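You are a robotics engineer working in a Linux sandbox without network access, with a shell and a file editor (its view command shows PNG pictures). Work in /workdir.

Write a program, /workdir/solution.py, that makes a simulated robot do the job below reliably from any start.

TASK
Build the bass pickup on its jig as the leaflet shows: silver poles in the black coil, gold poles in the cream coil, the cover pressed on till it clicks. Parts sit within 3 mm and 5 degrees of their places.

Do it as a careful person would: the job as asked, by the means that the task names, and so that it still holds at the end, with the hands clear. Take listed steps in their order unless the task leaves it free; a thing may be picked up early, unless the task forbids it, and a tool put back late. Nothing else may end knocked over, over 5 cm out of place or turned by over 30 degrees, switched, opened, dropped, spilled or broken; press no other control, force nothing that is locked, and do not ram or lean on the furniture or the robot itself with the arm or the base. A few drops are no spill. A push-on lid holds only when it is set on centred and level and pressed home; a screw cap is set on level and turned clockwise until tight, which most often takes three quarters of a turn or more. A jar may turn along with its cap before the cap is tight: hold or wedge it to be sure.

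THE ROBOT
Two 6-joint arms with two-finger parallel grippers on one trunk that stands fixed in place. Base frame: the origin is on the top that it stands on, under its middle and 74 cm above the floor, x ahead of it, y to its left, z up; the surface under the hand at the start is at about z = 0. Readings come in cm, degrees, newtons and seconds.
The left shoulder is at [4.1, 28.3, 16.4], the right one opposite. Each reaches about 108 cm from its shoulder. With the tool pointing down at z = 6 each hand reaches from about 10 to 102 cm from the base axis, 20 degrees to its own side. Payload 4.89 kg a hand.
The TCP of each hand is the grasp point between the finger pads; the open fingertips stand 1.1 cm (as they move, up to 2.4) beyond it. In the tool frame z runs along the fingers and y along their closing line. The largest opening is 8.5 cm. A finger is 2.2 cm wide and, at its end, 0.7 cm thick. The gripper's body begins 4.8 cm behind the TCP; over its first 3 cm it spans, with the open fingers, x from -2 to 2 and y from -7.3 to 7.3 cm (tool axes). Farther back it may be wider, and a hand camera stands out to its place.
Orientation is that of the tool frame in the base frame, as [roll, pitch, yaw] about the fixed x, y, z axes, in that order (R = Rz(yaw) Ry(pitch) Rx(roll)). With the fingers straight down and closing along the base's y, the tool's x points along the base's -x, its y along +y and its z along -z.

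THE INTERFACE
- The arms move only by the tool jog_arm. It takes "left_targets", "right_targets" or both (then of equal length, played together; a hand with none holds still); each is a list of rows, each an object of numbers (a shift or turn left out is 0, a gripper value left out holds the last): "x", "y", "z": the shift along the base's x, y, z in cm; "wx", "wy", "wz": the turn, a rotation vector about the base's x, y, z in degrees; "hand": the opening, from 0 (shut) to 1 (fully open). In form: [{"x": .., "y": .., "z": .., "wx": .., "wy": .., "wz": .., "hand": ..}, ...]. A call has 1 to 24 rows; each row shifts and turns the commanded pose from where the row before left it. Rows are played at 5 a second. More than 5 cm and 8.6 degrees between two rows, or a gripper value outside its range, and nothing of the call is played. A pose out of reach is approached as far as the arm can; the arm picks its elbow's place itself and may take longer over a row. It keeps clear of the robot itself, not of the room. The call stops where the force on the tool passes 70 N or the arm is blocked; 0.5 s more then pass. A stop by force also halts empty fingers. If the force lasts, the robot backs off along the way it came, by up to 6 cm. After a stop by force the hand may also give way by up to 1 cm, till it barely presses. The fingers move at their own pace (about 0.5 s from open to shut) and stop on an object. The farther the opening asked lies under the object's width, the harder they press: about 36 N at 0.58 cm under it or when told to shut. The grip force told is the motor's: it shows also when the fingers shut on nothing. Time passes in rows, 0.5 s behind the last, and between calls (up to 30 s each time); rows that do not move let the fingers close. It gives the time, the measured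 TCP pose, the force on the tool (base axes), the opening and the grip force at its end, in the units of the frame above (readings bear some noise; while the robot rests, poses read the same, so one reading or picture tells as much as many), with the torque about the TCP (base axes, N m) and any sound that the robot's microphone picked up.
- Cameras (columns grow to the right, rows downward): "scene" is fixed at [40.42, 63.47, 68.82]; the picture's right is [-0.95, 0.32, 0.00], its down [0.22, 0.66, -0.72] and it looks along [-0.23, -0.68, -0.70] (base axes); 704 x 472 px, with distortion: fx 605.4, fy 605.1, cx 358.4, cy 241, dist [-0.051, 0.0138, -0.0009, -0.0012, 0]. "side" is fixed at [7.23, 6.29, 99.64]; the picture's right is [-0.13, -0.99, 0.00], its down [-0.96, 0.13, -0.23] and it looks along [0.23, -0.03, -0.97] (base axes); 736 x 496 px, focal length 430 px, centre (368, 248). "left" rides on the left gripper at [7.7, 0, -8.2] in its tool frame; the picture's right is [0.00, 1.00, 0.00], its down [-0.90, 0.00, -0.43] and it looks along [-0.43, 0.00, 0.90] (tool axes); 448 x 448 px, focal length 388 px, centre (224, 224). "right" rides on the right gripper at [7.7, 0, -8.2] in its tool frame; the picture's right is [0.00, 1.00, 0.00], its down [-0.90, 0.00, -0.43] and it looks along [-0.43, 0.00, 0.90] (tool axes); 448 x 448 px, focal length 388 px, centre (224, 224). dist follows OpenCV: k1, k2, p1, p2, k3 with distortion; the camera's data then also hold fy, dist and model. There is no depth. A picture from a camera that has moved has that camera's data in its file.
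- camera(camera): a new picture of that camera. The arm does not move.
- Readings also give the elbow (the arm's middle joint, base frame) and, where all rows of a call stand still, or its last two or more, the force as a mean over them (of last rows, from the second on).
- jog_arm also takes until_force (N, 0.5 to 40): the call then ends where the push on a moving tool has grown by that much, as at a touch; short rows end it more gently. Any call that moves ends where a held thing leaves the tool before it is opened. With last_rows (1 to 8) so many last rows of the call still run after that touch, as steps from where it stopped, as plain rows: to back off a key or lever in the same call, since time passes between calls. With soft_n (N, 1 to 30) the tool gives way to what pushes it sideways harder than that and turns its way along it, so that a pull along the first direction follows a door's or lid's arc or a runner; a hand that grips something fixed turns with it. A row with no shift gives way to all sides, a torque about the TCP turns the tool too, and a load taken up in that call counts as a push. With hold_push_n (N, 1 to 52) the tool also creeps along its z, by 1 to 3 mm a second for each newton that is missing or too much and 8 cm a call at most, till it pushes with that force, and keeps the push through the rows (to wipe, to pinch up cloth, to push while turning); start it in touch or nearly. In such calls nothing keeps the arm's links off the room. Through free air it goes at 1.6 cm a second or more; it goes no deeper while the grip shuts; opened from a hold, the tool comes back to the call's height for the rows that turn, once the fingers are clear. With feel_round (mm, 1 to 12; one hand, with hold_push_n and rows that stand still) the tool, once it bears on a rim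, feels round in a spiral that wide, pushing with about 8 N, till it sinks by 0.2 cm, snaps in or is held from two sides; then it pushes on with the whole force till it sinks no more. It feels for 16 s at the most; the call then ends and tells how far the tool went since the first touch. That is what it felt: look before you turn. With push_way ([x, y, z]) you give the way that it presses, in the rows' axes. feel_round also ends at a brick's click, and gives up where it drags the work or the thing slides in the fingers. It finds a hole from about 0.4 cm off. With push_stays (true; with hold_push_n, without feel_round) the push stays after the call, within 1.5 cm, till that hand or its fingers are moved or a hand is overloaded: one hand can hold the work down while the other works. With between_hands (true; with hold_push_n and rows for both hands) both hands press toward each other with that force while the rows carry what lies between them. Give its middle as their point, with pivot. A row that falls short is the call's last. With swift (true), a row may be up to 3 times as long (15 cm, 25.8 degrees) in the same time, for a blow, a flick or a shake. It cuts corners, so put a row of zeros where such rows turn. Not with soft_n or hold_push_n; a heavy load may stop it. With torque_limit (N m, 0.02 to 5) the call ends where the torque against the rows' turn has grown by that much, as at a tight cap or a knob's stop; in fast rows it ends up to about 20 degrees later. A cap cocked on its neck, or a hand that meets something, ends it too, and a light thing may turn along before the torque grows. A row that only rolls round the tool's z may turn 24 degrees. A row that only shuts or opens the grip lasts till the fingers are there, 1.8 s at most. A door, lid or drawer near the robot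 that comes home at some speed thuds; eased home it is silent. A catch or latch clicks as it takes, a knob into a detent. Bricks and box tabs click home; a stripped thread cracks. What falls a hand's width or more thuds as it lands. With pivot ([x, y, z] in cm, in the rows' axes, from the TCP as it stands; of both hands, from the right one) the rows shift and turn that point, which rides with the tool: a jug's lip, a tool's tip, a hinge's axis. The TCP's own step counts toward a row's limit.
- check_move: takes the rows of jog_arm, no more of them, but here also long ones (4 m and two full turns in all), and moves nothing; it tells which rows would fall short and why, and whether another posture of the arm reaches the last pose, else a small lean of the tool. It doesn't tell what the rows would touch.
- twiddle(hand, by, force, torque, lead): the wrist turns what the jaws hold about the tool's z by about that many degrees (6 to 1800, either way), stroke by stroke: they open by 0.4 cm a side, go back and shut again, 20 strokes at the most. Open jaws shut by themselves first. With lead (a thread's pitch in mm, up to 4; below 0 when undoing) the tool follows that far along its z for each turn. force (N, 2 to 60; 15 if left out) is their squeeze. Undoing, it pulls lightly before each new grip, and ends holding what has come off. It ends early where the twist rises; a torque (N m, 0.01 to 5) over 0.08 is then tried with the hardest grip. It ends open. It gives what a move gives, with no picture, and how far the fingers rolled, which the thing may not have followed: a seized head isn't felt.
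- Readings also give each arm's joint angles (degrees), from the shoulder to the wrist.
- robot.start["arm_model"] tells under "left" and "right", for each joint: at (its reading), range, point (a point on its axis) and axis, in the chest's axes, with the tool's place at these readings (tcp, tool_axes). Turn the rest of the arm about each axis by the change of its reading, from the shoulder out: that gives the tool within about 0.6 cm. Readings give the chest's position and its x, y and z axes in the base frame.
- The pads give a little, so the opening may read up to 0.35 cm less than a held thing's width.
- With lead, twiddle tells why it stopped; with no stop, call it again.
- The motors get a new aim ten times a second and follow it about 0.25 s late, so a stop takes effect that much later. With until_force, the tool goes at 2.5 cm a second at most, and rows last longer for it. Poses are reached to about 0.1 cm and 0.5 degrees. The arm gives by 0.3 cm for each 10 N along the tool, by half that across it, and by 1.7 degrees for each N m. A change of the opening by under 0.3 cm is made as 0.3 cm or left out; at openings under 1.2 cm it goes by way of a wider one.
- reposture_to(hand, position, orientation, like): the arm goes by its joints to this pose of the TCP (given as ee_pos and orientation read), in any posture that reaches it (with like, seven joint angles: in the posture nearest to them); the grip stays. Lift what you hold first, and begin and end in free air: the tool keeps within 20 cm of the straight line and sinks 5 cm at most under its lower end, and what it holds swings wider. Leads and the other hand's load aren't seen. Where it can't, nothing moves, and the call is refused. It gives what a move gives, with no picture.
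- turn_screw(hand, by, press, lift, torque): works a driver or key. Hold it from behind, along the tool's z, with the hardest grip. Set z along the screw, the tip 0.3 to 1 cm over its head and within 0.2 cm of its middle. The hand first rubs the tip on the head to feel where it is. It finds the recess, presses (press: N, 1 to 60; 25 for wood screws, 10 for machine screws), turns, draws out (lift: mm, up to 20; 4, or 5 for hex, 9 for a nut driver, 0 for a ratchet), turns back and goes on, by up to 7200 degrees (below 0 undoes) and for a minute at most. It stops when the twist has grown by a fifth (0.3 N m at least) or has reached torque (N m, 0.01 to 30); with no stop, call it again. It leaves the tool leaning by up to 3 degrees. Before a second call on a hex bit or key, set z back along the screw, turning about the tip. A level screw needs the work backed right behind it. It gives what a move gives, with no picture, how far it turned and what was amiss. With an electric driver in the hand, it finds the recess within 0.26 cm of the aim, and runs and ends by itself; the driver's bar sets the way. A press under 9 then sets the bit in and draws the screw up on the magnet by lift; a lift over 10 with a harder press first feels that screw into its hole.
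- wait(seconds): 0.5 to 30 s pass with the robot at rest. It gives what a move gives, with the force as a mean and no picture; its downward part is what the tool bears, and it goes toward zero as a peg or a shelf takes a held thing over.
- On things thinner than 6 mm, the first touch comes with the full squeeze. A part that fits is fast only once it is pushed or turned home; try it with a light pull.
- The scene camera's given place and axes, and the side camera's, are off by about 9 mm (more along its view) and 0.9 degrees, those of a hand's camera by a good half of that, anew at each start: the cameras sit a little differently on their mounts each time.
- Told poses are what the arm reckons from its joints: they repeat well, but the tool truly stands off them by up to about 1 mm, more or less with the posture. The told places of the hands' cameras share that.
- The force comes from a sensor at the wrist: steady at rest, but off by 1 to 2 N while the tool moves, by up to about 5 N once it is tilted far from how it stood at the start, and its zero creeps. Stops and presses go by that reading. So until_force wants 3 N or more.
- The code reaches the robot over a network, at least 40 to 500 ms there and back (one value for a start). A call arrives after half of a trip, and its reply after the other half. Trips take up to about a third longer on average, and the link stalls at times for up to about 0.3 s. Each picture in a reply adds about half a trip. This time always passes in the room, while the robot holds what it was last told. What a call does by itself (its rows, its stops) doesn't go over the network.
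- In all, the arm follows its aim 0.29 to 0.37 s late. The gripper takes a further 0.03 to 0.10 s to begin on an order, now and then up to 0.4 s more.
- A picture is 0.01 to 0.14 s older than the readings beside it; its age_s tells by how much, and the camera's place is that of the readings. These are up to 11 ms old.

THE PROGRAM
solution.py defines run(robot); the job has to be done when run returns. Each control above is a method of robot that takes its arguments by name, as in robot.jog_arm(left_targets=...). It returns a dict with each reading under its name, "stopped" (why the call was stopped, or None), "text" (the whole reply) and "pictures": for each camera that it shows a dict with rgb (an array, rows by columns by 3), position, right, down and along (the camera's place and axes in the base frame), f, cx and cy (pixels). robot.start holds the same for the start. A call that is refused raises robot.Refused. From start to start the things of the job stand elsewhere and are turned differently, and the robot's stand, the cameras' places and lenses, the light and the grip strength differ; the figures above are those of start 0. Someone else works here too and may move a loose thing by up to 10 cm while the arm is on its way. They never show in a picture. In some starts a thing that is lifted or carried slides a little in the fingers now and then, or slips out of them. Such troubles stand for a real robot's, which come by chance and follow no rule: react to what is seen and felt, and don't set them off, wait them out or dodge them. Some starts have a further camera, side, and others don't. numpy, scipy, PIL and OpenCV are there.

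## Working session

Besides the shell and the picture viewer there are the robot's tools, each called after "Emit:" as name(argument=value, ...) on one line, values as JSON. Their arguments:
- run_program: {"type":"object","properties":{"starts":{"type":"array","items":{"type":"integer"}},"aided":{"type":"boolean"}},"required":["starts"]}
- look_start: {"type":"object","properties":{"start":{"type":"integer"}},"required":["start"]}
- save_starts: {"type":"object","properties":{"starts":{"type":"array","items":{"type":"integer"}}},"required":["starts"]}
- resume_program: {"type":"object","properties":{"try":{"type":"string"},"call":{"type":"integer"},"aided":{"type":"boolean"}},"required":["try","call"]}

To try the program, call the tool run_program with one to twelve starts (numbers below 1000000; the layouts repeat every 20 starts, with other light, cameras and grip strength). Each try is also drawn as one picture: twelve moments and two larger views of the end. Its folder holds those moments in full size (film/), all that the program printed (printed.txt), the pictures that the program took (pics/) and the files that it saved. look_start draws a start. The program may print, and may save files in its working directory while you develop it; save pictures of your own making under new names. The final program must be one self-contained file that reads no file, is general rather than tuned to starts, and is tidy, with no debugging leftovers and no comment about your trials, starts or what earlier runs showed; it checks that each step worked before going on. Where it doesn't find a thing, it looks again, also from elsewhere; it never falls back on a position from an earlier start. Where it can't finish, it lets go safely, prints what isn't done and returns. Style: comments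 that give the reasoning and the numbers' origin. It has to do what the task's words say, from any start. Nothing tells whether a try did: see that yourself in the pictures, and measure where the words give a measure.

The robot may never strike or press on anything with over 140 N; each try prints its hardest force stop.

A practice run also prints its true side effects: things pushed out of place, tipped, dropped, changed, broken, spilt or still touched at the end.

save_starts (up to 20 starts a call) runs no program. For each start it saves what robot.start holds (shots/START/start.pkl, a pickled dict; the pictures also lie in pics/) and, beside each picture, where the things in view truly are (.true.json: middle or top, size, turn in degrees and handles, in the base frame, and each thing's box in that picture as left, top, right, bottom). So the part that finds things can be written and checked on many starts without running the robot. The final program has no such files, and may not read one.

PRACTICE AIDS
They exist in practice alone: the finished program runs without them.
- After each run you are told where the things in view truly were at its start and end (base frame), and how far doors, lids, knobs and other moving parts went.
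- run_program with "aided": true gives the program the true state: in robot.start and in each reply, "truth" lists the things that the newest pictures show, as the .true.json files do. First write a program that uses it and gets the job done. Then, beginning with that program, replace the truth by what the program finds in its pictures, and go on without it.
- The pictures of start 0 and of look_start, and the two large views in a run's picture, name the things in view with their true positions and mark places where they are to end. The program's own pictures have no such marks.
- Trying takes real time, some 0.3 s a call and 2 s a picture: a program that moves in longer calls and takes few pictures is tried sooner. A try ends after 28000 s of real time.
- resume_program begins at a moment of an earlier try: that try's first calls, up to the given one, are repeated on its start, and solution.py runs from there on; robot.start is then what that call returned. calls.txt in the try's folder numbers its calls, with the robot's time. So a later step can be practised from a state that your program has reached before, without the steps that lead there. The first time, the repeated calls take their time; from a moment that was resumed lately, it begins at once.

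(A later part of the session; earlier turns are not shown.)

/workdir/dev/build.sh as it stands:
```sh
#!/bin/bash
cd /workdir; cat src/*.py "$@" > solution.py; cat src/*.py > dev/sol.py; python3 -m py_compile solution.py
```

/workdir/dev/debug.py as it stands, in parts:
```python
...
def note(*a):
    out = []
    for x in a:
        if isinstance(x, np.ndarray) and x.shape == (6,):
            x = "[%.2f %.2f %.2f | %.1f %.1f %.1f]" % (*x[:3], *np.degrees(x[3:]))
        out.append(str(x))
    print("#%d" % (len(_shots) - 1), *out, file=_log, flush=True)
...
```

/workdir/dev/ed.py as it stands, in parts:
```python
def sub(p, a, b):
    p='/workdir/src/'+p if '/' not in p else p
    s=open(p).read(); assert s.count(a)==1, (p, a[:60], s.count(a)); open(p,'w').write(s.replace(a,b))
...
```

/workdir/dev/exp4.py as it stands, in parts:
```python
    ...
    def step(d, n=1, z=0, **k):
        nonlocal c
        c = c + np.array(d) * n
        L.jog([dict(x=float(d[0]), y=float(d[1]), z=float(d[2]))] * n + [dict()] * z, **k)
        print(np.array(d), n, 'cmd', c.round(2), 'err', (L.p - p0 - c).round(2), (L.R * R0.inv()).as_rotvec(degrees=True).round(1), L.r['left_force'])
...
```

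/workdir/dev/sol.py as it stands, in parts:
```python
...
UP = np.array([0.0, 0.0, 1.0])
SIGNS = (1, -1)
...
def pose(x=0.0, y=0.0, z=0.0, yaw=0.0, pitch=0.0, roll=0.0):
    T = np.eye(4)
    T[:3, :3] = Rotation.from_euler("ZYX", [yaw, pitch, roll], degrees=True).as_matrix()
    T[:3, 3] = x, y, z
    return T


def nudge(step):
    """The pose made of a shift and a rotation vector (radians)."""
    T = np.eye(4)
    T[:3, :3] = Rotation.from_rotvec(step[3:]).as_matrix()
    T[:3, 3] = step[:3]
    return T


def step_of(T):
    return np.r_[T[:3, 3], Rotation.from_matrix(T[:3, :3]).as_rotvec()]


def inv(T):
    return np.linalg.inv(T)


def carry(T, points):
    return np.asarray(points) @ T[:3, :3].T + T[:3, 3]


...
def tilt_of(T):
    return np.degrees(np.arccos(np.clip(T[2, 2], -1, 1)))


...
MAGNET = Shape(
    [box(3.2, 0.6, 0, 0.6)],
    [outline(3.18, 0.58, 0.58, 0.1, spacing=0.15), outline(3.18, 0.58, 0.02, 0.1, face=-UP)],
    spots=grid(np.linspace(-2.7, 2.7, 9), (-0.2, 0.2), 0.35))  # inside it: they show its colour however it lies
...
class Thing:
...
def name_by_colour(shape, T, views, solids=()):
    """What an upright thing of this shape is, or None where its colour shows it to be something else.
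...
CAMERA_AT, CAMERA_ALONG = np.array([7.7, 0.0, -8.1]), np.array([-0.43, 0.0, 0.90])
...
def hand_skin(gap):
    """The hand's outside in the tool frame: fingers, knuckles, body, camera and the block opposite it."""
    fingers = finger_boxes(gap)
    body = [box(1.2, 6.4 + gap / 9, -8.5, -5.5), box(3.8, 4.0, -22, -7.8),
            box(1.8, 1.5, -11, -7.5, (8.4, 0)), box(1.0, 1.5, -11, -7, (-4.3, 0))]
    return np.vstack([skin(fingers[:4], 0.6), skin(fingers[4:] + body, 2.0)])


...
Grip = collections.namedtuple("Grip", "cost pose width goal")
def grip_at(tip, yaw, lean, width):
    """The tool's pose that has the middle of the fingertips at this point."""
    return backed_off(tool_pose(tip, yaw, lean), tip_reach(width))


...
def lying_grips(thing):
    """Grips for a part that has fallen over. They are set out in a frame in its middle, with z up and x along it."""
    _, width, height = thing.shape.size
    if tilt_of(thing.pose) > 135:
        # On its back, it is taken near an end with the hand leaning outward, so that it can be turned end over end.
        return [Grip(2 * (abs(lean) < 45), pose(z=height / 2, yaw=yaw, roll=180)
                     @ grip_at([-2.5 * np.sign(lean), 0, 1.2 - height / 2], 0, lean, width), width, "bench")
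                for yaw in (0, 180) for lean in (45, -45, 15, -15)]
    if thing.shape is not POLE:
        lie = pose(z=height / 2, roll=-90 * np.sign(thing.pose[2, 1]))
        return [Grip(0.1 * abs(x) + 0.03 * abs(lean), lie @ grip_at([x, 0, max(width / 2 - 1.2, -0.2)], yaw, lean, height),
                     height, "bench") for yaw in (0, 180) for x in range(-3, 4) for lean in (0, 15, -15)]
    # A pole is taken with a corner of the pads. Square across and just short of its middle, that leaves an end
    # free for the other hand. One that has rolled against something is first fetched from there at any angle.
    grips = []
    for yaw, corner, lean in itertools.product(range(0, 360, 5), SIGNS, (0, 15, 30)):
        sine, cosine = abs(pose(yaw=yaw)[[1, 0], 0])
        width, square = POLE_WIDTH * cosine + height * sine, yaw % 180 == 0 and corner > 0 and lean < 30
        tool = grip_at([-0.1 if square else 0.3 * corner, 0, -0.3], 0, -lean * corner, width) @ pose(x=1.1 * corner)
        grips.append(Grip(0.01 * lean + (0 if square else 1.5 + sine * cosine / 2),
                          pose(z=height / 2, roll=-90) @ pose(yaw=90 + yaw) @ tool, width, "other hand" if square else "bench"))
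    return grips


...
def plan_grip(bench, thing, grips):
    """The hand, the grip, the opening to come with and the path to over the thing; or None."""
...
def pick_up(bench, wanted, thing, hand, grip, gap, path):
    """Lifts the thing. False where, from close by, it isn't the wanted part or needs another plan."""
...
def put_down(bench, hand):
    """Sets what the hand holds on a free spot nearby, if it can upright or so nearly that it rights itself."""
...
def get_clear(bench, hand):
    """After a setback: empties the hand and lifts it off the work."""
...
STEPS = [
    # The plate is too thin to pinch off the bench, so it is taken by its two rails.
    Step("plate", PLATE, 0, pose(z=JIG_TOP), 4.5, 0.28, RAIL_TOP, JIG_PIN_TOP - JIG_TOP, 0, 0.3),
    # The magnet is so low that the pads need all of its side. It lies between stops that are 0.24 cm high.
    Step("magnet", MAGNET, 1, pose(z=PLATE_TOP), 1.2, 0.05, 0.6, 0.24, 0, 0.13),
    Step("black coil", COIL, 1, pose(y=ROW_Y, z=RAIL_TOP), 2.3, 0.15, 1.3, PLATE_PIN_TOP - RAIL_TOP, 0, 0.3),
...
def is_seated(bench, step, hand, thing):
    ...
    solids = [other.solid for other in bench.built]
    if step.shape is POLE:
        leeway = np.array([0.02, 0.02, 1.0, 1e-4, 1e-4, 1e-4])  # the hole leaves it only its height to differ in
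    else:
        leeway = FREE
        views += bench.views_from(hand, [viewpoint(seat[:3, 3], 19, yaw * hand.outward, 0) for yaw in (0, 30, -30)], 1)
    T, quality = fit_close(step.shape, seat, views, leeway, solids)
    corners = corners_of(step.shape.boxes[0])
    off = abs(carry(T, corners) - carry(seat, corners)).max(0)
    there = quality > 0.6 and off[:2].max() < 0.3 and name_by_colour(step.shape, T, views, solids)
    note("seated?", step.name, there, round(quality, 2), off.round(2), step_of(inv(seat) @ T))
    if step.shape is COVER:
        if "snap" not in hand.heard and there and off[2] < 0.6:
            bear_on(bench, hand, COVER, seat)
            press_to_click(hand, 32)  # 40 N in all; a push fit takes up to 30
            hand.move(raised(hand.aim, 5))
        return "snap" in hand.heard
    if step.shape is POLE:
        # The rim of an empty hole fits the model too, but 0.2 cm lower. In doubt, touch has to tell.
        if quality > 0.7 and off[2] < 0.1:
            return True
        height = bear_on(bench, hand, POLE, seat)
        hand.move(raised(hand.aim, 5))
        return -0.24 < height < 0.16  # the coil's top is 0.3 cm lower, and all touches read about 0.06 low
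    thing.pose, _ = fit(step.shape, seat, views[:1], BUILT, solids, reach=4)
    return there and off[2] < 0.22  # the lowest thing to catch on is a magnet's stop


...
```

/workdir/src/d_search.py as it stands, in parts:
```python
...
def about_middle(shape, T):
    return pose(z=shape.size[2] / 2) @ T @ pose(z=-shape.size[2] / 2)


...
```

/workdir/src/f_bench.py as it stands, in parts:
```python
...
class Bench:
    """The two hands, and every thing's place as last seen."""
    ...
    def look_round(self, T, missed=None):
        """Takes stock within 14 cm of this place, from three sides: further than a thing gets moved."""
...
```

```bash
cd /workdir; grep -A6 "seated? magnet False 0.51" runs/0*/notes.txt | cut -c1-170; python3 - <<'E'
import sys; sys.path.insert(0,'dev')
from ed import sub
sub('h_job.py','''    off = abs(carry(T, corners) - carry(seat, corners)).max(0)
    there = quality > 0.6 and off[:2].max() < 0.3 and name_by_colour(step.shape, T, views, solids)
    note("seated?", step.name, there, round(quality, 2), off.round(2), step_of(inv(seat) @ T))
''','''    off = carry(T, corners) - carry(seat, corners)
    aside, rise = abs(off[:, :2]).max(), off[:, 2].max()
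    there = quality > 0.6 and aside < 0.3 and name_by_colour(step.shape, T, views, solids)
    note("seated?", step.name, there, round(quality, 2), round(aside, 2), round(rise, 2), step_of(inv(seat) @ T))
''')
sub('h_job.py','there and off[2] < 0.6:','there and rise < 0.6:')
sub('h_job.py','quality > 0.7 and off[2] < 0.1:','quality > 0.7 and abs(rise) < 0.1:')
sub('h_job.py','    return there and off[2] < 0.22  # the lowest thing to catch on is a magnet\'s stop','    return there and rise < 0.18  # the fit errs by up to 0.1, and the lowest thing to catch on is a magnet\'s stop')
sub('g_handling.py','''        return [Grip(0.1 * abs(x) + 0.03 * abs(lean), lie @ grip_at([x, 0, max(width / 2 - 1.2, -0.2)], yaw, lean, height),
                     height, "bench") for yaw in (0, 180) for x in range(-3, 4) for lean in (0, 15, -15)]
''','''        # The magnet is short enough to be taken by its ends, where no finger is in the way of its falling flat.
        grips = [Grip(-1, lie @ grip_at([0, 0, 0.1], 90 * np.sign(thing.pose[2, 1]), 0, length), length, "bench")]
        return grips * (thing.shape is MAGNET) + [
            Grip(0.1 * abs(x) + 0.03 * abs(lean), lie @ grip_at([x, 0, max(width / 2 - 1.2, -0.2)], yaw, lean, height),
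                 height, "bench") for yaw in (0, 180) for x in range(-3, 4) for lean in (0, 15, -15)]
''')
sub('g_handling.py','    _, width, height = thing.shape.size\n    if tilt_of','    length, width, height = thing.shape.size\n    if tilt_of')
E
bash dev/build.sh dev/debug.py; cd dev; python3 - <<'E'
from sol import *
for s in (1,-1):
    t=Thing('magnet',MAGNET,pose(30,0,0.6,roll=90*s)@pose(z=-0.3))
    g=lying_grips(t)[0]
    tool=t.pose@g.pose
    print(s,'tool',tool[:3,3].round(2),round(180-tilt_of(tool)), 'closing',tool[:3,1].round(2))
    upright=g.pose; axis=np.cross(upright[:3,2],-UP)
    turn=nudge(np.r_[0,0,0,np.radians(45)*axis/np.linalg.norm(axis)])
    turned=turn@upright
    part=carry(turn,MAGNET.skin)[:,2].min()
    print('  camera z',(carry(turned,CAMERA_AT)[2]-part).round(2),'drop',(part-carry(turned,hand_skin(7.6))[:,2].min()).round(2), 'part tilt',tilt_of(turn))
E
```

```text
runs/025_start10/notes.txt:#46 seated? magnet False 0.51 [0.07 0.1  0.12] [0.09 0.05 -0.06 | 2.3 0.6 -0.4]
runs/025_start10/notes.txt-#49 askew magnet 0.97 [28.5  8.6  2.7] 1
runs/025_start10/notes.txt-#49 stock [('black coil', [22.0, 5.2, 0.0], 0, 0.97), ('silver pole', [39.7, 4.9, 0.0], 0, 0.82), ('silver pole', [19.1, -1.6, 0.0], 0, 0.94), 
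runs/025_start10/notes.txt-#49 plan left magnet [28.5  8.6  2.7] tilt 1 cost -0.15 lean 1 1.2 seat 1.2
runs/025_start10/notes.txt-#50 close magnet magnet 0.96 [0.01 0.00 0.00 | -0.4 0.4 -0.0] [0.42 0.41 0.46]
runs/025_start10/notes.txt-#51 close magnet magnet 0.92 [-0.00 -0.02 -0.03 | -0.6 0.1 -0.1] [0.29 0.28 0.31]
runs/025_start10/notes.txt-#51 gap 1.51 1.2
1 tool [30.    0.    2.51] 0 closing [-1.  0.  0.]
  camera z 13.16 drop -0.15 part tilt 45.00000000000001
-1 tool [30.    0.    2.51] 0 closing [1. 0. 0.]
  camera z 13.16 drop -0.15 part tilt 45.00000000000001
```

```bash
cd /workdir; cat dev/flip.py; cat dev/cfg.py; cat dev/debug.py | head -70
```

```text
# turns these parts onto their backs before the job starts
_ready = Bench.get_ready
def _ready2(bench):
    _ready(bench)
    for name in FLIP:
        thing = [t for t in bench.loose if t.name == name][0]
        step = [s for s in STEPS if s.name == name][0]
        grips = [Grip(0, pose(yaw=yaw) @ grip_at([-2.3 * np.sign(lean), 0, (0.28 if name == "plate" else 0.4) + 0.78], 0, lean, step.width), step.width, "bench") for yaw in (0, 180) for lean in (45, -45)]
        try:
            plan = plan_grip(bench, thing, grips)
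            if not plan or not pick_up(bench, name, thing, *plan):
                print("no flip", name); continue
            hand = plan[0]
            hand.held = hand.held @ about_middle(thing.shape, pose(roll=180))
            put_down(bench, hand)
            note("FLIPPED", name)
        except Setback as e:
            print("harness:", e)
        for hand in bench.hands: get_clear(bench, hand)
        bench.look_round(thing.pose, step)
Bench.get_ready = _ready2
FLIP=["plate","cover"]; DROPS={"magnet":0.9}; MOST_DROPS=2; SEED=1; NEAREST=0; FETCH=()


# ======================= development only
import pickle, time
_log = open("notes.txt", "w")
_shots = []
def note(*a):
    out = []
    for x in a:
        if isinstance(x, np.ndarray) and x.shape == (6,):
            x = "[%.2f %.2f %.2f | %.1f %.1f %.1f]" % (*x[:3], *np.degrees(x[3:]))
        out.append(str(x))
    print("#%d" % (len(_shots) - 1), *out, file=_log, flush=True)
_look = Hand.look
def _look2(self):
    r = self.robot.camera(camera=self.side)
    v = View(r["pictures"][self.side], self.lens, self.tool, self.gap)
    v.number = len(_shots)
    _shots.append(dict(side=self.side, pic=r["pictures"][self.side], tool=self.tool, gap=self.gap, truth=r.get("truth"), lens=self.lens, fits=[]))
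    return v
Hand.look = _look2
_fit = fit
def fit(shape, guess, views, leeway, solids=(), reach=10, lens=None):
    T, q = _fit(shape, guess, views, leeway, solids, reach, lens)
    if not lens and len(_shots[views[-1].number]["fits"]) < 12:
        name = [k for k, s in globals().items() if s is shape][0]
        _shots[views[-1].number]["fits"].append(dict(shape=name, guess=guess, T=T, q=q, leeway=leeway, solids=list(solids)))
    return T, q
_run = run
def run(robot):
    try:
        _run(robot)
    except Unfinished as e:
        print("UNFINISHED", e)
    finally:
        for s in _shots:
            s["lens"] = dict(vars(s["lens"]))
        pickle.dump(_shots, open("shots.pkl", "wb"))
        print("pictures", len(_shots), "cpu", round(time.process_time()))

_calls = open("moves.txt", "w")
_jog = Hand.jog
def _jog2(self, rows, **o):
    want = rows[-1][1]
    try:
        r = _jog(self, rows, **o)
    except Setback:
        print("#%d SLIP" % (len(_shots) - 1), self.tool[:3, 3].round(2), self.gap, self.reply["stopped"], self.reply.get("heard"), file=_calls, flush=True)
        raise
    d = self.tool[:3, 3] - want[:3, 3]
    print("#%d t%.1f" % (len(_shots) - 1, self.reply["t"]), self.side[0], len(rows), o, "at", self.tool[:3, 3].round(2), "yaw %.0f tw %.0f/%.0f" % (yaw_of(self.tool @ FINGERS_DOWN), self.twist(self.tool), self.reply[self.side + "_joint angles"][6]), "off", d.round(2), np.degrees(step_of(self.tool @ inv(want))[3:]).round(1), "gap", self.gap, "F", self.force, r and r[:200], [l for l in self.reply["text"].split("\n") if any(k in l for k in ("sound", "click", "short", "thud", "heard"))], file=_calls, flush=True)
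    return r
Hand.jog = _jog2
def _can(self, path):
    rows = [row for row, _ in self.rows(path, 18.0, 45.0)]
    if not 0 < len(rows) <= 24: return not rows
    t = self.robot.check_move(**{self.side + "_targets": rows})["text"]
    ok = "every row is in reach" in t
    if not ok: print("CHECK", self.side, len(rows), path[-1][:3, 3].round(1), "yaw %.0f tilt %.0f tw %.0f" % (yaw_of(path[-1] @ FINGERS_DOWN), tilt_of(path[-1] @ FINGERS_DOWN), self.twist(path[-1])), t[:500].replace("\n", " "), file=_calls, flush=True)
    return ok
Hand.can_follow = _can

# watchdog
_count = [0]
_read = Hand.read
def _read2(self, reply):
    _count[0] += 1
    if _count[0] > WATCHDOG: raise RuntimeError("watchdog")
    _read(self, reply)
Hand.read = _read2
```

```bash
cd /workdir; cat > dev/edge.py <<'E'

# stands the magnet on edge, and stops after it is seated
_ready = Bench.get_ready
def _ready2(bench):
    _ready(bench)
    thing = [t for t in bench.loose if t.name == "magnet"][0]
    grips = [Grip(0, grip_at([0, 0, 0.25], yaw, lean, 6.4), 6.4, "bench") for yaw in (90, -90) for lean in (-30,)]
    try:
        plan = plan_grip(bench, thing, grips)
        if plan and pick_up(bench, "magnet", thing, *plan):
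            hand = plan[0]
            for s in SIGNS:
                held = hand.held @ about_middle(thing.shape, pose(roll=90 * s))
                if 180 - tilt_of(inv(held)) < 70:
                    break
            hand.held = held @ pose(roll=0)
            # put_down leaves it at 45 degrees from the told lie; tell a lie that makes it upright on edge
            hand.held = hand.held @ about_middle(thing.shape, pose(roll=-12 * s))
            put_down(bench, hand)
            note("EDGED")
    except Setback as e:
        print("harness:", e)
    for hand in bench.hands: get_clear(bench, hand)
    bench.look_round(thing.pose, STEPS[1])
    del STEPS[2:]
Bench.get_ready = _ready2
E
bash dev/build.sh dev/debug.py dev/edge.py
```

```text
(no output)
```

Emit:
run_program(starts=[1,4,9,13])

```text
start 1: the program ran to its end; ended at 265 s after 170 calls; force stops 0; side effects: none; picture: runs/028_start1/film.png
truly, at the start (base frame, cm): base plate middle [20.4, 25.6, 0.8], turned -88.0 degrees; bar magnet middle [19.6, 15.2, 1.3], turned -126.0 degrees; black coil middle [44.7, 22.0, 0.7], turned -110.0 degrees; silver pole piece middle [19.7, 9.1, 1.1], turned -145.0 degrees; silver pole piece middle [29.9, 10.6, 1.1], turned 167.0 degrees; silver pole piece middle [21.7, -5.9, 1.1], turned 32.0 degrees; silver pole piece middle [37.1, -1.0, 1.1], turned -46.0 degrees; cream coil middle [43.9, -9.7, 0.7], turned -146.0 degrees; gold pole piece middle [36.1, -8.4, 1.1], turned 45.0 degrees; gold pole piece middle [20.7, -25.2, 1.1], turned -122.0 degrees; gold pole piece middle [42.1, -3.1, 1.1], turned -5.0 degrees; gold pole piece middle [39.3, 9.3, 1.1], turned -104.0 degrees; bass cover middle [13.2, -7.2, 1.1], turned -33.0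 degrees; leaflet middle [61.1, 0.5, 13.3], turned -90.0 degrees; switch tip middle [39.3, 36.5, 1.6], turned -90.0 degrees; knurled nut middle [35.3, 36.5, 1.8], turned -90.0 degrees
truly, at the end (base frame, cm): base plate middle [29.8, -2.0, 3.2], turned -90.0 degrees; bar magnet middle [29.8, -2.0, 2.9], turned 90.0 degrees; black coil middle [44.7, 22.0, 0.7], turned -110.0 degrees; silver pole piece middle [19.7, 9.1, 1.1], turned -145.0 degrees; silver pole piece middle [29.9, 10.6, 1.1], turned 167.0 degrees; silver pole piece middle [21.7, -5.9, 1.1], turned 32.0 degrees; silver pole piece middle [37.1, -1.0, 1.1], turned -46.0 degrees; cream coil middle [43.9, -9.7, 0.7], turned -146.0 degrees; gold pole piece middle [36.1, -8.4, 1.1], turned 45.0 degrees; gold pole piece middle [20.7, -25.2, 1.1], turned -122.0 degrees; gold pole piece middle [42.1, -3.1, 1.1], turned -5.0 degrees; gold pole piece middle [39.3, 9.3, 1.1], turned -104.0 degrees; bass cover middle [13.2, -7.2, 1.1], turned -33.0 degrees; control knob middle [47.8, 45.3, 1.0], turned -90.0 degrees; switch tip middle [39.3, 36.5, 1.6], turned -90.0 degrees; knurled nut middle [35.3, 36.5, 1.8], turned -90.0 degrees
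The pickup is built and its cover has clicked.
pictures 38 cpu 37

start 4: the program ran to its end; ended at 244 s after 164 calls; force stops 0; side effects: none; picture: runs/028_start4/film.png
truly, at the start (base frame, cm): base plate middle [21.6, 12.4, 2.2], turned -95.0 degrees; bar magnet middle [24.3, 18.7, 1.3], turned -55.0 degrees; black coil middle [36.7, 13.9, 0.7], turned -96.0 degrees; silver pole piece middle [14.0, -3.1, 1.1], turned -94.0 degrees; silver pole piece middle [34.7, -31.6, 1.1], turned 91.0 degrees; silver pole piece middle [38.4, -21.8, 1.1], turned 95.0 degrees; silver pole piece middle [11.4, -12.2, 1.1], turned 146.0 degrees; cream coil middle [17.3, 6.5, 0.7], turned -145.0 degrees; gold pole piece middle [35.8, -25.5, 1.1], turned 65.0 degrees; gold pole piece middle [16.8, 0.8, 1.1], turned -158.0 degrees; gold pole piece middle [16.0, -33.3, 1.1], turned 61.0 degrees; gold pole piece middle [15.2, -10.8, 1.1], turned 16.0 degrees; bass cover middle [40.9, -12.9, 1.1], turned -98.0 degrees; leaflet middle [60.7, -1.7, 13.3], turned -87.0 degrees; switch tip middle [39.3, 36.5, 1.6], turned -90.0 degrees; knurled nut middle [35.3, 36.5, 1.8], turned -90.0 degrees
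truly, at the end (base frame, cm): base plate middle [29.8, -2.0, 3.2], turned -90.0 degrees; bar magnet middle [29.8, -2.0, 2.9], turned 89.0 degrees; black coil middle [36.7, 13.9, 0.7], turned -96.0 degrees; silver pole piece middle [14.0, -3.1, 1.1], turned -94.0 degrees; silver pole piece middle [34.7, -31.6, 1.1], turned 91.0 degrees; silver pole piece middle [38.4, -21.8, 1.1], turned 95.0 degrees; silver pole piece middle [11.4, -12.2, 1.1], turned 146.0 degrees; cream coil middle [17.3, 6.5, 0.7], turned -145.0 degrees; gold pole piece middle [35.8, -25.5, 1.1], turned 65.0 degrees; gold pole piece middle [16.8, 0.8, 1.1], turned -158.0 degrees; gold pole piece middle [16.0, -33.3, 1.1], turned 61.0 degrees; gold pole piece middle [15.2, -10.8, 1.1], turned 16.0 degrees; bass cover middle [40.9, -12.9, 1.1], turned -98.0 degrees; switch tip middle [39.3, 36.5, 1.6], turned -90.0 degrees; knurled nut middle [35.3, 36.5, 1.8], turned -90.0 degrees; knurled nut middle [31.3, 36.5, 1.8], turned -90.0 degrees
The pickup is built and its cover has clicked.
pictures 38 cpu 38

start 9: the program crashed; ended at 104 s after 71 calls; force stops 0; side effects: none; picture: runs/028_start9/film.png
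truly, at the start (base frame, cm): base plate middle [35.6, 21.6, 1.5], turned -91.0 degrees; bar magnet middle [31.9, 13.9, 1.3], turned -94.0 degrees; black coil middle [40.3, 8.9, 0.7], turned 70.0 degrees; silver pole piece middle [37.5, -20.7, 1.1], turned -137.0 degrees; silver pole piece middle [25.1, 4.9, 1.1], turned 0.0 degrees; silver pole piece middle [31.9, -33.8, 1.1], turned 64.0 degrees; silver pole piece middle [35.1, -28.4, 1.1], turned 159.0 degrees; cream coil middle [44.0, -10.7, 0.7], turned 156.0 degrees; gold pole piece middle [16.0, -28.0, 1.1], turned 110.0 degrees; gold pole piece middle [19.6, -9.5, 1.1], turned -139.0 degrees; gold pole piece middle [44.8, -24.5, 1.1], turned 89.0 degrees; gold pole piece middle [21.8, 4.2, 1.1], turned -117.0 degrees; bass cover middle [13.1, -5.1, 1.1], turned 69.0 degrees; leaflet middle [62.8, -1.4, 13.3], turned -88.0 degrees; magnet rest middle [31.9, 13.9, 0.5], turned -94.0 degrees; plate rest middle [26.8, 14.5, 0.7], turned -90.0 degrees
truly, at the end (base frame, cm): base plate middle [35.6, 21.6, 1.5], turned -91.0 degrees; bar magnet middle [31.9, 13.9, 1.3], turned -94.0 degrees; black coil middle [40.3, 8.9, 0.7], turned 70.0 degrees; silver pole piece middle [37.5, -20.7, 1.1], turned -137.0 degrees; silver pole piece middle [25.1, 4.9, 1.1], turned 0.0 degrees; silver pole piece middle [31.9, -33.8, 1.1], turned 64.0 degrees; silver pole piece middle [35.1, -28.4, 1.1], turned 159.0 degrees; cream coil middle [44.0, -10.7, 0.7], turned 156.0 degrees; gold pole piece middle [16.0, -28.0, 1.1], turned 110.0 degrees; gold pole piece middle [19.6, -9.5, 1.1], turned -139.0 degrees; gold pole piece middle [44.8, -24.5, 1.1], turned 89.0 degrees; gold pole piece middle [21.8, 4.2, 1.1], turned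 -117.0 degrees; bass cover middle [13.1, -5.1, 1.1], turned 69.0 degrees; pole rack middle [28.3, -19.5, 0.7], turned -90.0 degrees; control knob middle [47.8, 45.3, 1.0], turned -90.0 degrees; control knob middle [47.8, 50.9, 1.0], turned -90.0 degrees
pictures 20 cpu 27
Traceback (most recent call last):
  File "solution.py", line 1791, in run
    _run(robot)
    ~~~~^^^^^^^
  File "solution.py", line 1743, in run
    bench.get_ready()
    ~~~~~~~~~~~~~~~^^
  File "solution.py", line 1843, in _ready2
    thing = [t for t in bench.loose if t.name == "magnet"][0]
            ~~~~~~~~~~~~~~~~~~~~~~~~~~~~~~~~~~~~~~~~~~~~~~^^^
IndexError: list index out of range

start 13: the program ran to its end; ended at 234 s after 164 calls; force stops 0; side effects: none; picture: runs/028_start13/film.png
truly, at the start (base frame, cm): base plate middle [42.4, 8.3, 2.1], turned -115.0 degrees; bar magnet middle [33.3, 17.1, 1.3], turned -76.0 degrees; black coil middle [38.5, 28.9, 0.7], turned 85.0 degrees; silver pole piece middle [33.5, -8.1, 1.1], turned 167.0 degrees; silver pole piece middle [42.0, -15.0, 1.1], turned -86.0 degrees; silver pole piece middle [48.2, -16.1, 1.1], turned 89.0 degrees; silver pole piece middle [39.9, -2.4, 1.1], turned 132.0 degrees; cream coil middle [40.9, 5.2, 0.7], turned -99.0 degrees; gold pole piece middle [19.9, 1.3, 1.1], turned 138.0 degrees; gold pole piece middle [20.4, -9.8, 1.1], turned -27.0 degrees; gold pole piece middle [22.7, 15.6, 1.1], turned 57.0 degrees; gold pole piece middle [43.3, -5.7, 1.1], turned -48.0 degrees; bass cover middle [36.3, -16.2, 1.1], turned -87.0 degrees; leaflet middle [61.5, -5.8, 13.3], turned -93.0 degrees; switch tip middle [39.3, 41.5, 1.6], turned -90.0 degrees; magnet rest middle [33.3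, 17.1, 0.5], turned -76.0 degrees
truly, at the end (base frame, cm): base plate middle [29.8, 3.0, 3.2], turned -90.0 degrees; bar magnet middle [29.9, 3.0, 2.9], turned -90.0 degrees; black coil middle [38.5, 28.9, 0.7], turned 85.0 degrees; silver pole piece middle [33.5, -8.1, 1.1], turned 167.0 degrees; silver pole piece middle [42.0, -15.0, 1.1], turned -86.0 degrees; silver pole piece middle [48.2, -16.1, 1.1], turned 89.0 degrees; silver pole piece middle [39.9, -2.4, 1.1], turned 132.0 degrees; cream coil middle [40.9, 5.2, 0.7], turned -99.0 degrees; gold pole piece middle [19.9, 1.3, 1.1], turned 138.0 degrees; gold pole piece middle [20.4, -9.8, 1.1], turned -27.0 degrees; gold pole piece middle [22.7, 15.6, 1.1], turned 57.0 degrees; gold pole piece middle [43.3, -5.7, 1.1], turned -48.0 degrees; bass cover middle [36.3, -16.2, 1.1], turned -87.0 degrees; switch tip middle [39.3, 41.5, 1.6], turned -90.0 degrees; control knob middle [47.8, 50.3, 1.0], turned -90.0 degrees; knurled nut middle [35.3, 41.5, 1.8], turned -90.0 degrees
The pickup is built and its cover has clicked.
pictures 38 cpu 41
```

```bash
cd /workdir; for s in 1 4 13; do echo "-- $s"; grep -E "magnet|EDGED" runs/028_start$s/notes.txt | grep -v stock | cut -c1-120 | grep -v close; done; grep stock runs/028_start9/notes.txt | sed "s/silver pole/S/g; s/gold pole/G/g; s/[][(),']//g"
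```

```text
-- 1
#19 plan left magnet [19.6 15.2  1. ] tilt 0 cost -0.69 lean 30 1.2 bench 6.4
#21 put down magnet 47.99999999999997 2.0 48 [27.2 15.8  2.5]
#21 EDGED
#32 ===== magnet
#32 plan left magnet [27.1 15.8  0. ] tilt 0 cost -0.64 lean 0 1.2 seat 1.2
#37 seated? magnet magnet 0.98 0.07 -0.0 [-0.02 -0.06 -0.05 | -3.3 0.4 -0.1]
-- 4
#19 plan left magnet [24.3 18.7  1. ] tilt 0 cost -0.69 lean 30 1.2 bench 6.4
#21 put down magnet 47.99999999999997 2.0 48 [29.8 18.9  2.4]
#21 EDGED
#32 ===== magnet
#32 plan left magnet [29.8 18.9  0. ] tilt 0 cost -0.69 lean 0 1.2 seat 1.2
#37 seated? magnet magnet 1.0 0.07 -0.0 [-0.02 -0.03 -0.04 | -2.8 0.2 -0.7]
-- 13
#19 plan left magnet [33.3 17.1  1. ] tilt 0 cost -0.69 lean 30 1.2 bench 6.4
#21 put down magnet 47.99999999999997 2.0 48 [18.3 18.1  2.4]
#21 EDGED
#24 askew magnet 0.99 [18.3 18.1  0. ] 1
#32 ===== magnet
#32 plan left magnet [18.3 18.1  0. ] tilt 1 cost -0.68 lean 1 1.2 seat 1.2
#37 seated? magnet magnet 1.0 0.07 0.03 [-0.05 -0.05 -0.01 | -3.6 0.1 -0.2]
#19 stock plate 35.4 21.6 0.9 16 0.93 cover 13.1 -5.1 0.0 0 0.95 rack 28.3 -19.4 0.0 0 1.0 cream coil 44.0 -10.7 0.0 0 0.96 black coil 40.2 8.9 0.0 0 0.97 plate rest 26.8 14.5 0.0 0 1.0 G 44.9 -24.5 0.0 0 0.88 S 25.1 5.0 0.0 0 0.74 G 21.8 4.2 0.0 0 0.88 S 37.7 -20.6 0.0 0 0.64 S 16.0 -27.8 0.0 0 0.97 S 32.1 -33.7 0.0 0 0.95 S 35.3 -28.4 0.0 0 0.74 S 19.6 -9.4 0.0 0 0.92
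```

```bash
cd /workdir; cat > dev/edge.py <<'E'

# stands the magnet on edge, and stops after it is seated
_ready = Bench.get_ready
def _ready2(bench):
    _ready(bench)
    del STEPS[2:]
    things = [t for t in bench.loose if t.name == "magnet"]
    if not things: return
    thing = things[0]
    grips = [Grip(0, grip_at([0, 0, 0.2], yaw, -45, 6.4), 6.4, "bench") for yaw in (90, -90)]
    try:
        plan = plan_grip(bench, thing, grips)
        if plan and pick_up(bench, "magnet", thing, *plan):
            hand = plan[0]
            for s in SIGNS:
                held = hand.held @ about_middle(thing.shape, pose(roll=90 * s))
                if 180 - tilt_of(inv(held)) < 70:
                    break
            hand.held = held @ pose(z=-0.3)
            put_down(bench, hand)
            note("EDGED")
    except Setback as e:
        print("harness:", e)
    for hand in bench.hands: get_clear(bench, hand)
    bench.look_round(thing.pose, STEPS[1])
Bench.get_ready = _ready2
E
bash dev/build.sh dev/debug.py dev/edge.py
```

```text
(no output)
```

Emit:
run_program(starts=[1,4,13])

```text
start 1: the program ran to its end; ended at 308 s after 196 calls; force stops 0; side effects: none; picture: runs/029_start1/film.png
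truly, at the start (base frame, cm): base plate middle [20.4, 25.6, 0.8], turned -88.0 degrees; bar magnet middle [19.6, 15.2, 1.3], turned -126.0 degrees; black coil middle [44.7, 22.0, 0.7], turned -110.0 degrees; silver pole piece middle [19.7, 9.1, 1.1], turned -145.0 degrees; silver pole piece middle [29.9, 10.6, 1.1], turned 167.0 degrees; silver pole piece middle [21.7, -5.9, 1.1], turned 32.0 degrees; silver pole piece middle [37.1, -1.0, 1.1], turned -46.0 degrees; cream coil middle [43.9, -9.7, 0.7], turned -146.0 degrees; gold pole piece middle [36.1, -8.4, 1.1], turned 45.0 degrees; gold pole piece middle [20.7, -25.2, 1.1], turned -122.0 degrees; gold pole piece middle [42.1, -3.1, 1.1], turned -5.0 degrees; gold pole piece middle [39.3, 9.3, 1.1], turned -104.0 degrees; bass cover middle [13.2, -7.2, 1.1], turned -33.0 degrees; leaflet middle [61.1, 0.5, 13.3], turned -90.0 degrees; switch tip middle [39.3, 36.5, 1.6], turned -90.0 degrees; knurled nut middle [35.3, 36.5, 1.8], turned -90.0 degrees
truly, at the end (base frame, cm): base plate middle [29.8, -2.0, 3.2], turned -90.0 degrees; bar magnet middle [29.8, -2.1, 2.9], turned 91.0 degrees; black coil middle [44.7, 22.0, 0.7], turned -110.0 degrees; silver pole piece middle [19.7, 9.1, 1.1], turned -145.0 degrees; silver pole piece middle [29.9, 10.6, 1.1], turned 167.0 degrees; silver pole piece middle [21.7, -5.9, 1.1], turned 32.0 degrees; silver pole piece middle [37.1, -1.0, 1.1], turned -46.0 degrees; cream coil middle [43.9, -9.7, 0.7], turned -146.0 degrees; gold pole piece middle [36.1, -8.4, 1.1], turned 45.0 degrees; gold pole piece middle [20.7, -25.2, 1.1], turned -122.0 degrees; gold pole piece middle [42.1, -3.1, 1.1], turned -5.0 degrees; gold pole piece middle [39.3, 9.3, 1.1], turned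 -104.0 degrees; bass cover middle [13.2, -7.2, 1.1], turned -33.0 degrees; control knob middle [47.8, 45.3, 1.0], turned -90.0 degrees; switch tip middle [39.3, 36.5, 1.6], turned -90.0 degrees; knurled nut middle [35.3, 36.5, 1.8], turned -90.0 degrees
The pickup is built and its cover has clicked.
pictures 42 cpu 39

start 4: the program ran to its end; ended at 445 s after 280 calls; force stops 0; side effects: none; picture: runs/029_start4/film.png
truly, at the start (base frame, cm): base plate middle [21.6, 12.4, 2.2], turned -95.0 degrees; bar magnet middle [24.3, 18.7, 1.3], turned -55.0 degrees; black coil middle [36.7, 13.9, 0.7], turned -96.0 degrees; silver pole piece middle [14.0, -3.1, 1.1], turned -94.0 degrees; silver pole piece middle [34.7, -31.6, 1.1], turned 91.0 degrees; silver pole piece middle [38.4, -21.8, 1.1], turned 95.0 degrees; silver pole piece middle [11.4, -12.2, 1.1], turned 146.0 degrees; cream coil middle [17.3, 6.5, 0.7], turned -145.0 degrees; gold pole piece middle [35.8, -25.5, 1.1], turned 65.0 degrees; gold pole piece middle [16.8, 0.8, 1.1], turned -158.0 degrees; gold pole piece middle [16.0, -33.3, 1.1], turned 61.0 degrees; gold pole piece middle [15.2, -10.8, 1.1], turned 16.0 degrees; bass cover middle [40.9, -12.9, 1.1], turned -98.0 degrees; leaflet middle [60.7, -1.7, 13.3], turned -87.0 degrees; switch tip middle [39.3, 36.5, 1.6], turned -90.0 degrees; knurled nut middle [35.3, 36.5, 1.8], turned -90.0 degrees
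truly, at the end (base frame, cm): base plate middle [29.8, -2.0, 3.2], turned -90.0 degrees; bar magnet middle [29.9, -2.0, 2.9], turned 90.0 degrees; black coil middle [36.7, 13.9, 0.7], turned -96.0 degrees; silver pole piece middle [14.0, -3.1, 1.1], turned -94.0 degrees; silver pole piece middle [34.7, -31.6, 1.1], turned 91.0 degrees; silver pole piece middle [38.4, -21.8, 1.1], turned 95.0 degrees; silver pole piece middle [11.4, -12.2, 1.1], turned 146.0 degrees; cream coil middle [17.3, 6.5, 0.7], turned -145.0 degrees; gold pole piece middle [35.8, -25.5, 1.1], turned 65.0 degrees; gold pole piece middle [16.8, 0.8, 1.1], turned -158.0 degrees; gold pole piece middle [16.0, -33.3, 1.1], turned 61.0 degrees; gold pole piece middle [15.2, -10.8, 1.1], turned 16.0 degrees; bass cover middle [40.9, -12.9, 1.1], turned -98.0 degrees; switch tip middle [39.3, 36.5, 1.6], turned -90.0 degrees; knurled nut middle [35.3, 36.5, 1.8], turned -90.0 degrees; knurled nut middle [31.3, 36.5, 1.8], turned -90.0 degrees
Setback: the plate isn't where it was.
The pickup is built and its cover has clicked.
pictures 55 cpu 75

start 13: the program ran to its end; ended at 291 s after 196 calls; force stops 0; side effects: none; picture: runs/029_start13/film.png
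truly, at the start (base frame, cm): base plate middle [42.4, 8.3, 2.1], turned -115.0 degrees; bar magnet middle [33.3, 17.1, 1.3], turned -76.0 degrees; black coil middle [38.5, 28.9, 0.7], turned 85.0 degrees; silver pole piece middle [33.5, -8.1, 1.1], turned 167.0 degrees; silver pole piece middle [42.0, -15.0, 1.1], turned -86.0 degrees; silver pole piece middle [48.2, -16.1, 1.1], turned 89.0 degrees; silver pole piece middle [39.9, -2.4, 1.1], turned 132.0 degrees; cream coil middle [40.9, 5.2, 0.7], turned -99.0 degrees; gold pole piece middle [19.9, 1.3, 1.1], turned 138.0 degrees; gold pole piece middle [20.4, -9.8, 1.1], turned -27.0 degrees; gold pole piece middle [22.7, 15.6, 1.1], turned 57.0 degrees; gold pole piece middle [43.3, -5.7, 1.1], turned -48.0 degrees; bass cover middle [36.3, -16.2, 1.1], turned -87.0 degrees; leaflet middle [61.5, -5.8, 13.3], turned -93.0 degrees; switch tip middle [39.3, 41.5, 1.6], turned -90.0 degrees; magnet rest middle [33.3, 17.1, 0.5], turned -76.0 degrees
truly, at the end (base frame, cm): base plate middle [29.8, 3.0, 3.2], turned -90.0 degrees; bar magnet middle [29.8, 2.9, 2.9], turned 91.0 degrees; black coil middle [38.5, 28.9, 0.7], turned 85.0 degrees; silver pole piece middle [33.5, -8.1, 1.1], turned 167.0 degrees; silver pole piece middle [42.0, -15.0, 1.1], turned -86.0 degrees; silver pole piece middle [48.2, -16.1, 1.1], turned 89.0 degrees; silver pole piece middle [39.9, -2.4, 1.1], turned 132.0 degrees; cream coil middle [40.9, 5.2, 0.7], turned -99.0 degrees; gold pole piece middle [19.9, 1.3, 1.1], turned 138.0 degrees; gold pole piece middle [20.4, -9.8, 1.1], turned -27.0 degrees; gold pole piece middle [22.7, 15.6, 1.1], turned 57.0 degrees; gold pole piece middle [43.3, -5.7, 1.1], turned -48.0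 degrees; bass cover middle [36.3, -16.2, 1.1], turned -87.0 degrees; switch tip middle [39.3, 41.5, 1.6], turned -90.0 degrees; control knob middle [47.8, 50.3, 1.0], turned -90.0 degrees; knurled nut middle [35.3, 41.5, 1.8], turned -90.0 degrees
The pickup is built and its cover has clicked.
pictures 42 cpu 41
```

```bash
cd /workdir; for s in 1 4 13; do echo "-- $s"; grep -E "magnet|EDGED" runs/029_start$s/notes.txt | grep -v stock | cut -c1-120 | grep -v close; done
```

```text
-- 1
#19 plan right magnet [19.6 15.3  1. ] tilt 0 cost -0.25 lean 45 1.2 bench 6.4
#21 put down magnet 0 2.0 45 [33.1 17.2  2.1]
#21 EDGED
#24 askew magnet 0.95 [33.  15.7  0.6] 90
#32 ===== magnet
#32 plan left magnet [33.  15.7  0.6] tilt 90 cost -1.65 lean 0 1.2 bench 6.4
#33 put down magnet 45 2.0 90 [34.  19.4  2.1]
#36 plan left magnet [32.9 18.9  0. ] tilt 0 cost -0.68 lean 0 1.2 seat 1.2
#41 seated? magnet magnet 0.97 0.09 0.01 [-0.06 -0.07 -0.04 | -3.9 -0.1 0.3]
-- 4
#19 plan left magnet [24.3 18.7  1. ] tilt 0 cost -0.69 lean 45 1.2 bench 6.4
#21 put down magnet 0 2.0 45 [ 17.  -20.6   2.1]
#21 EDGED
#24 askew magnet 0.99 [ 18.3 -19.8   0.6] 90
#36 ===== magnet
#36 plan right magnet [ 18.3 -19.8   0.6] tilt 90 cost -1.72 lean 1 1.2 bench 6.4
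#37 plan right magnet [ 18.3 -19.8   0.6] tilt 90 cost -0.66 lean 0 1.2 bench 0.6
#38 put down magnet 45 2.0 90 [ 16.7 -19.4   2.9]
#41 askew magnet 0.99 [ 18.3 -20.1   0.6] 90
#41 plan right magnet [ 18.3 -20.1   0.6] tilt 90 cost -0.70 lean 0 1.2 bench 0.6
#42 put down magnet 45 2.0 90 [ 16.7 -19.4   2.9]
#45 askew magnet 0.97 [ 18.2 -20.1   0.6] 89
#45 plan right magnet [ 18.2 -20.1   0.6] tilt 89 cost -1.64 lean 1 1.2 bench 6.4
#46 put down magnet 45 1.0 90 [ 16.9 -19.5   2.1]
#49 plan right magnet [ 17.9 -20.    0. ] tilt 0 cost -0.70 lean 0 1.2 seat 1.2
#54 seated? magnet magnet 0.97 0.05 0.05 [0.04 -0.05 0.01 | -2.9 -0.1 0.1]
-- 13
#19 plan left magnet [33.3 17.1  1. ] tilt 0 cost -0.69 lean 45 1.2 bench 6.4
#21 put down magnet 0 2.0 45 [16.8 17.7  2.1]
#21 EDGED
#24 askew magnet 1.0 [18.3 18.   0.6] 90
#32 ===== magnet
#32 plan left magnet [18.3 18.   0.6] tilt 90 cost -1.68 lean 0 1.2 bench 6.4
#33 put down magnet 45 2.0 90 [16.9 17.8  2.1]
#36 plan left magnet [18. 18.  0.] tilt 0 cost -0.68 lean 0 1.2 seat 1.2
#41 seated? magnet magnet 0.95 0.08 0.05 [-0.05 -0.03 0.00 | -3.7 0.2 0.8]
```

```bash
cd /workdir; cp -r src dev/src_v7; bash dev/build.sh dev/debug.py
```

```text
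(no output)
```

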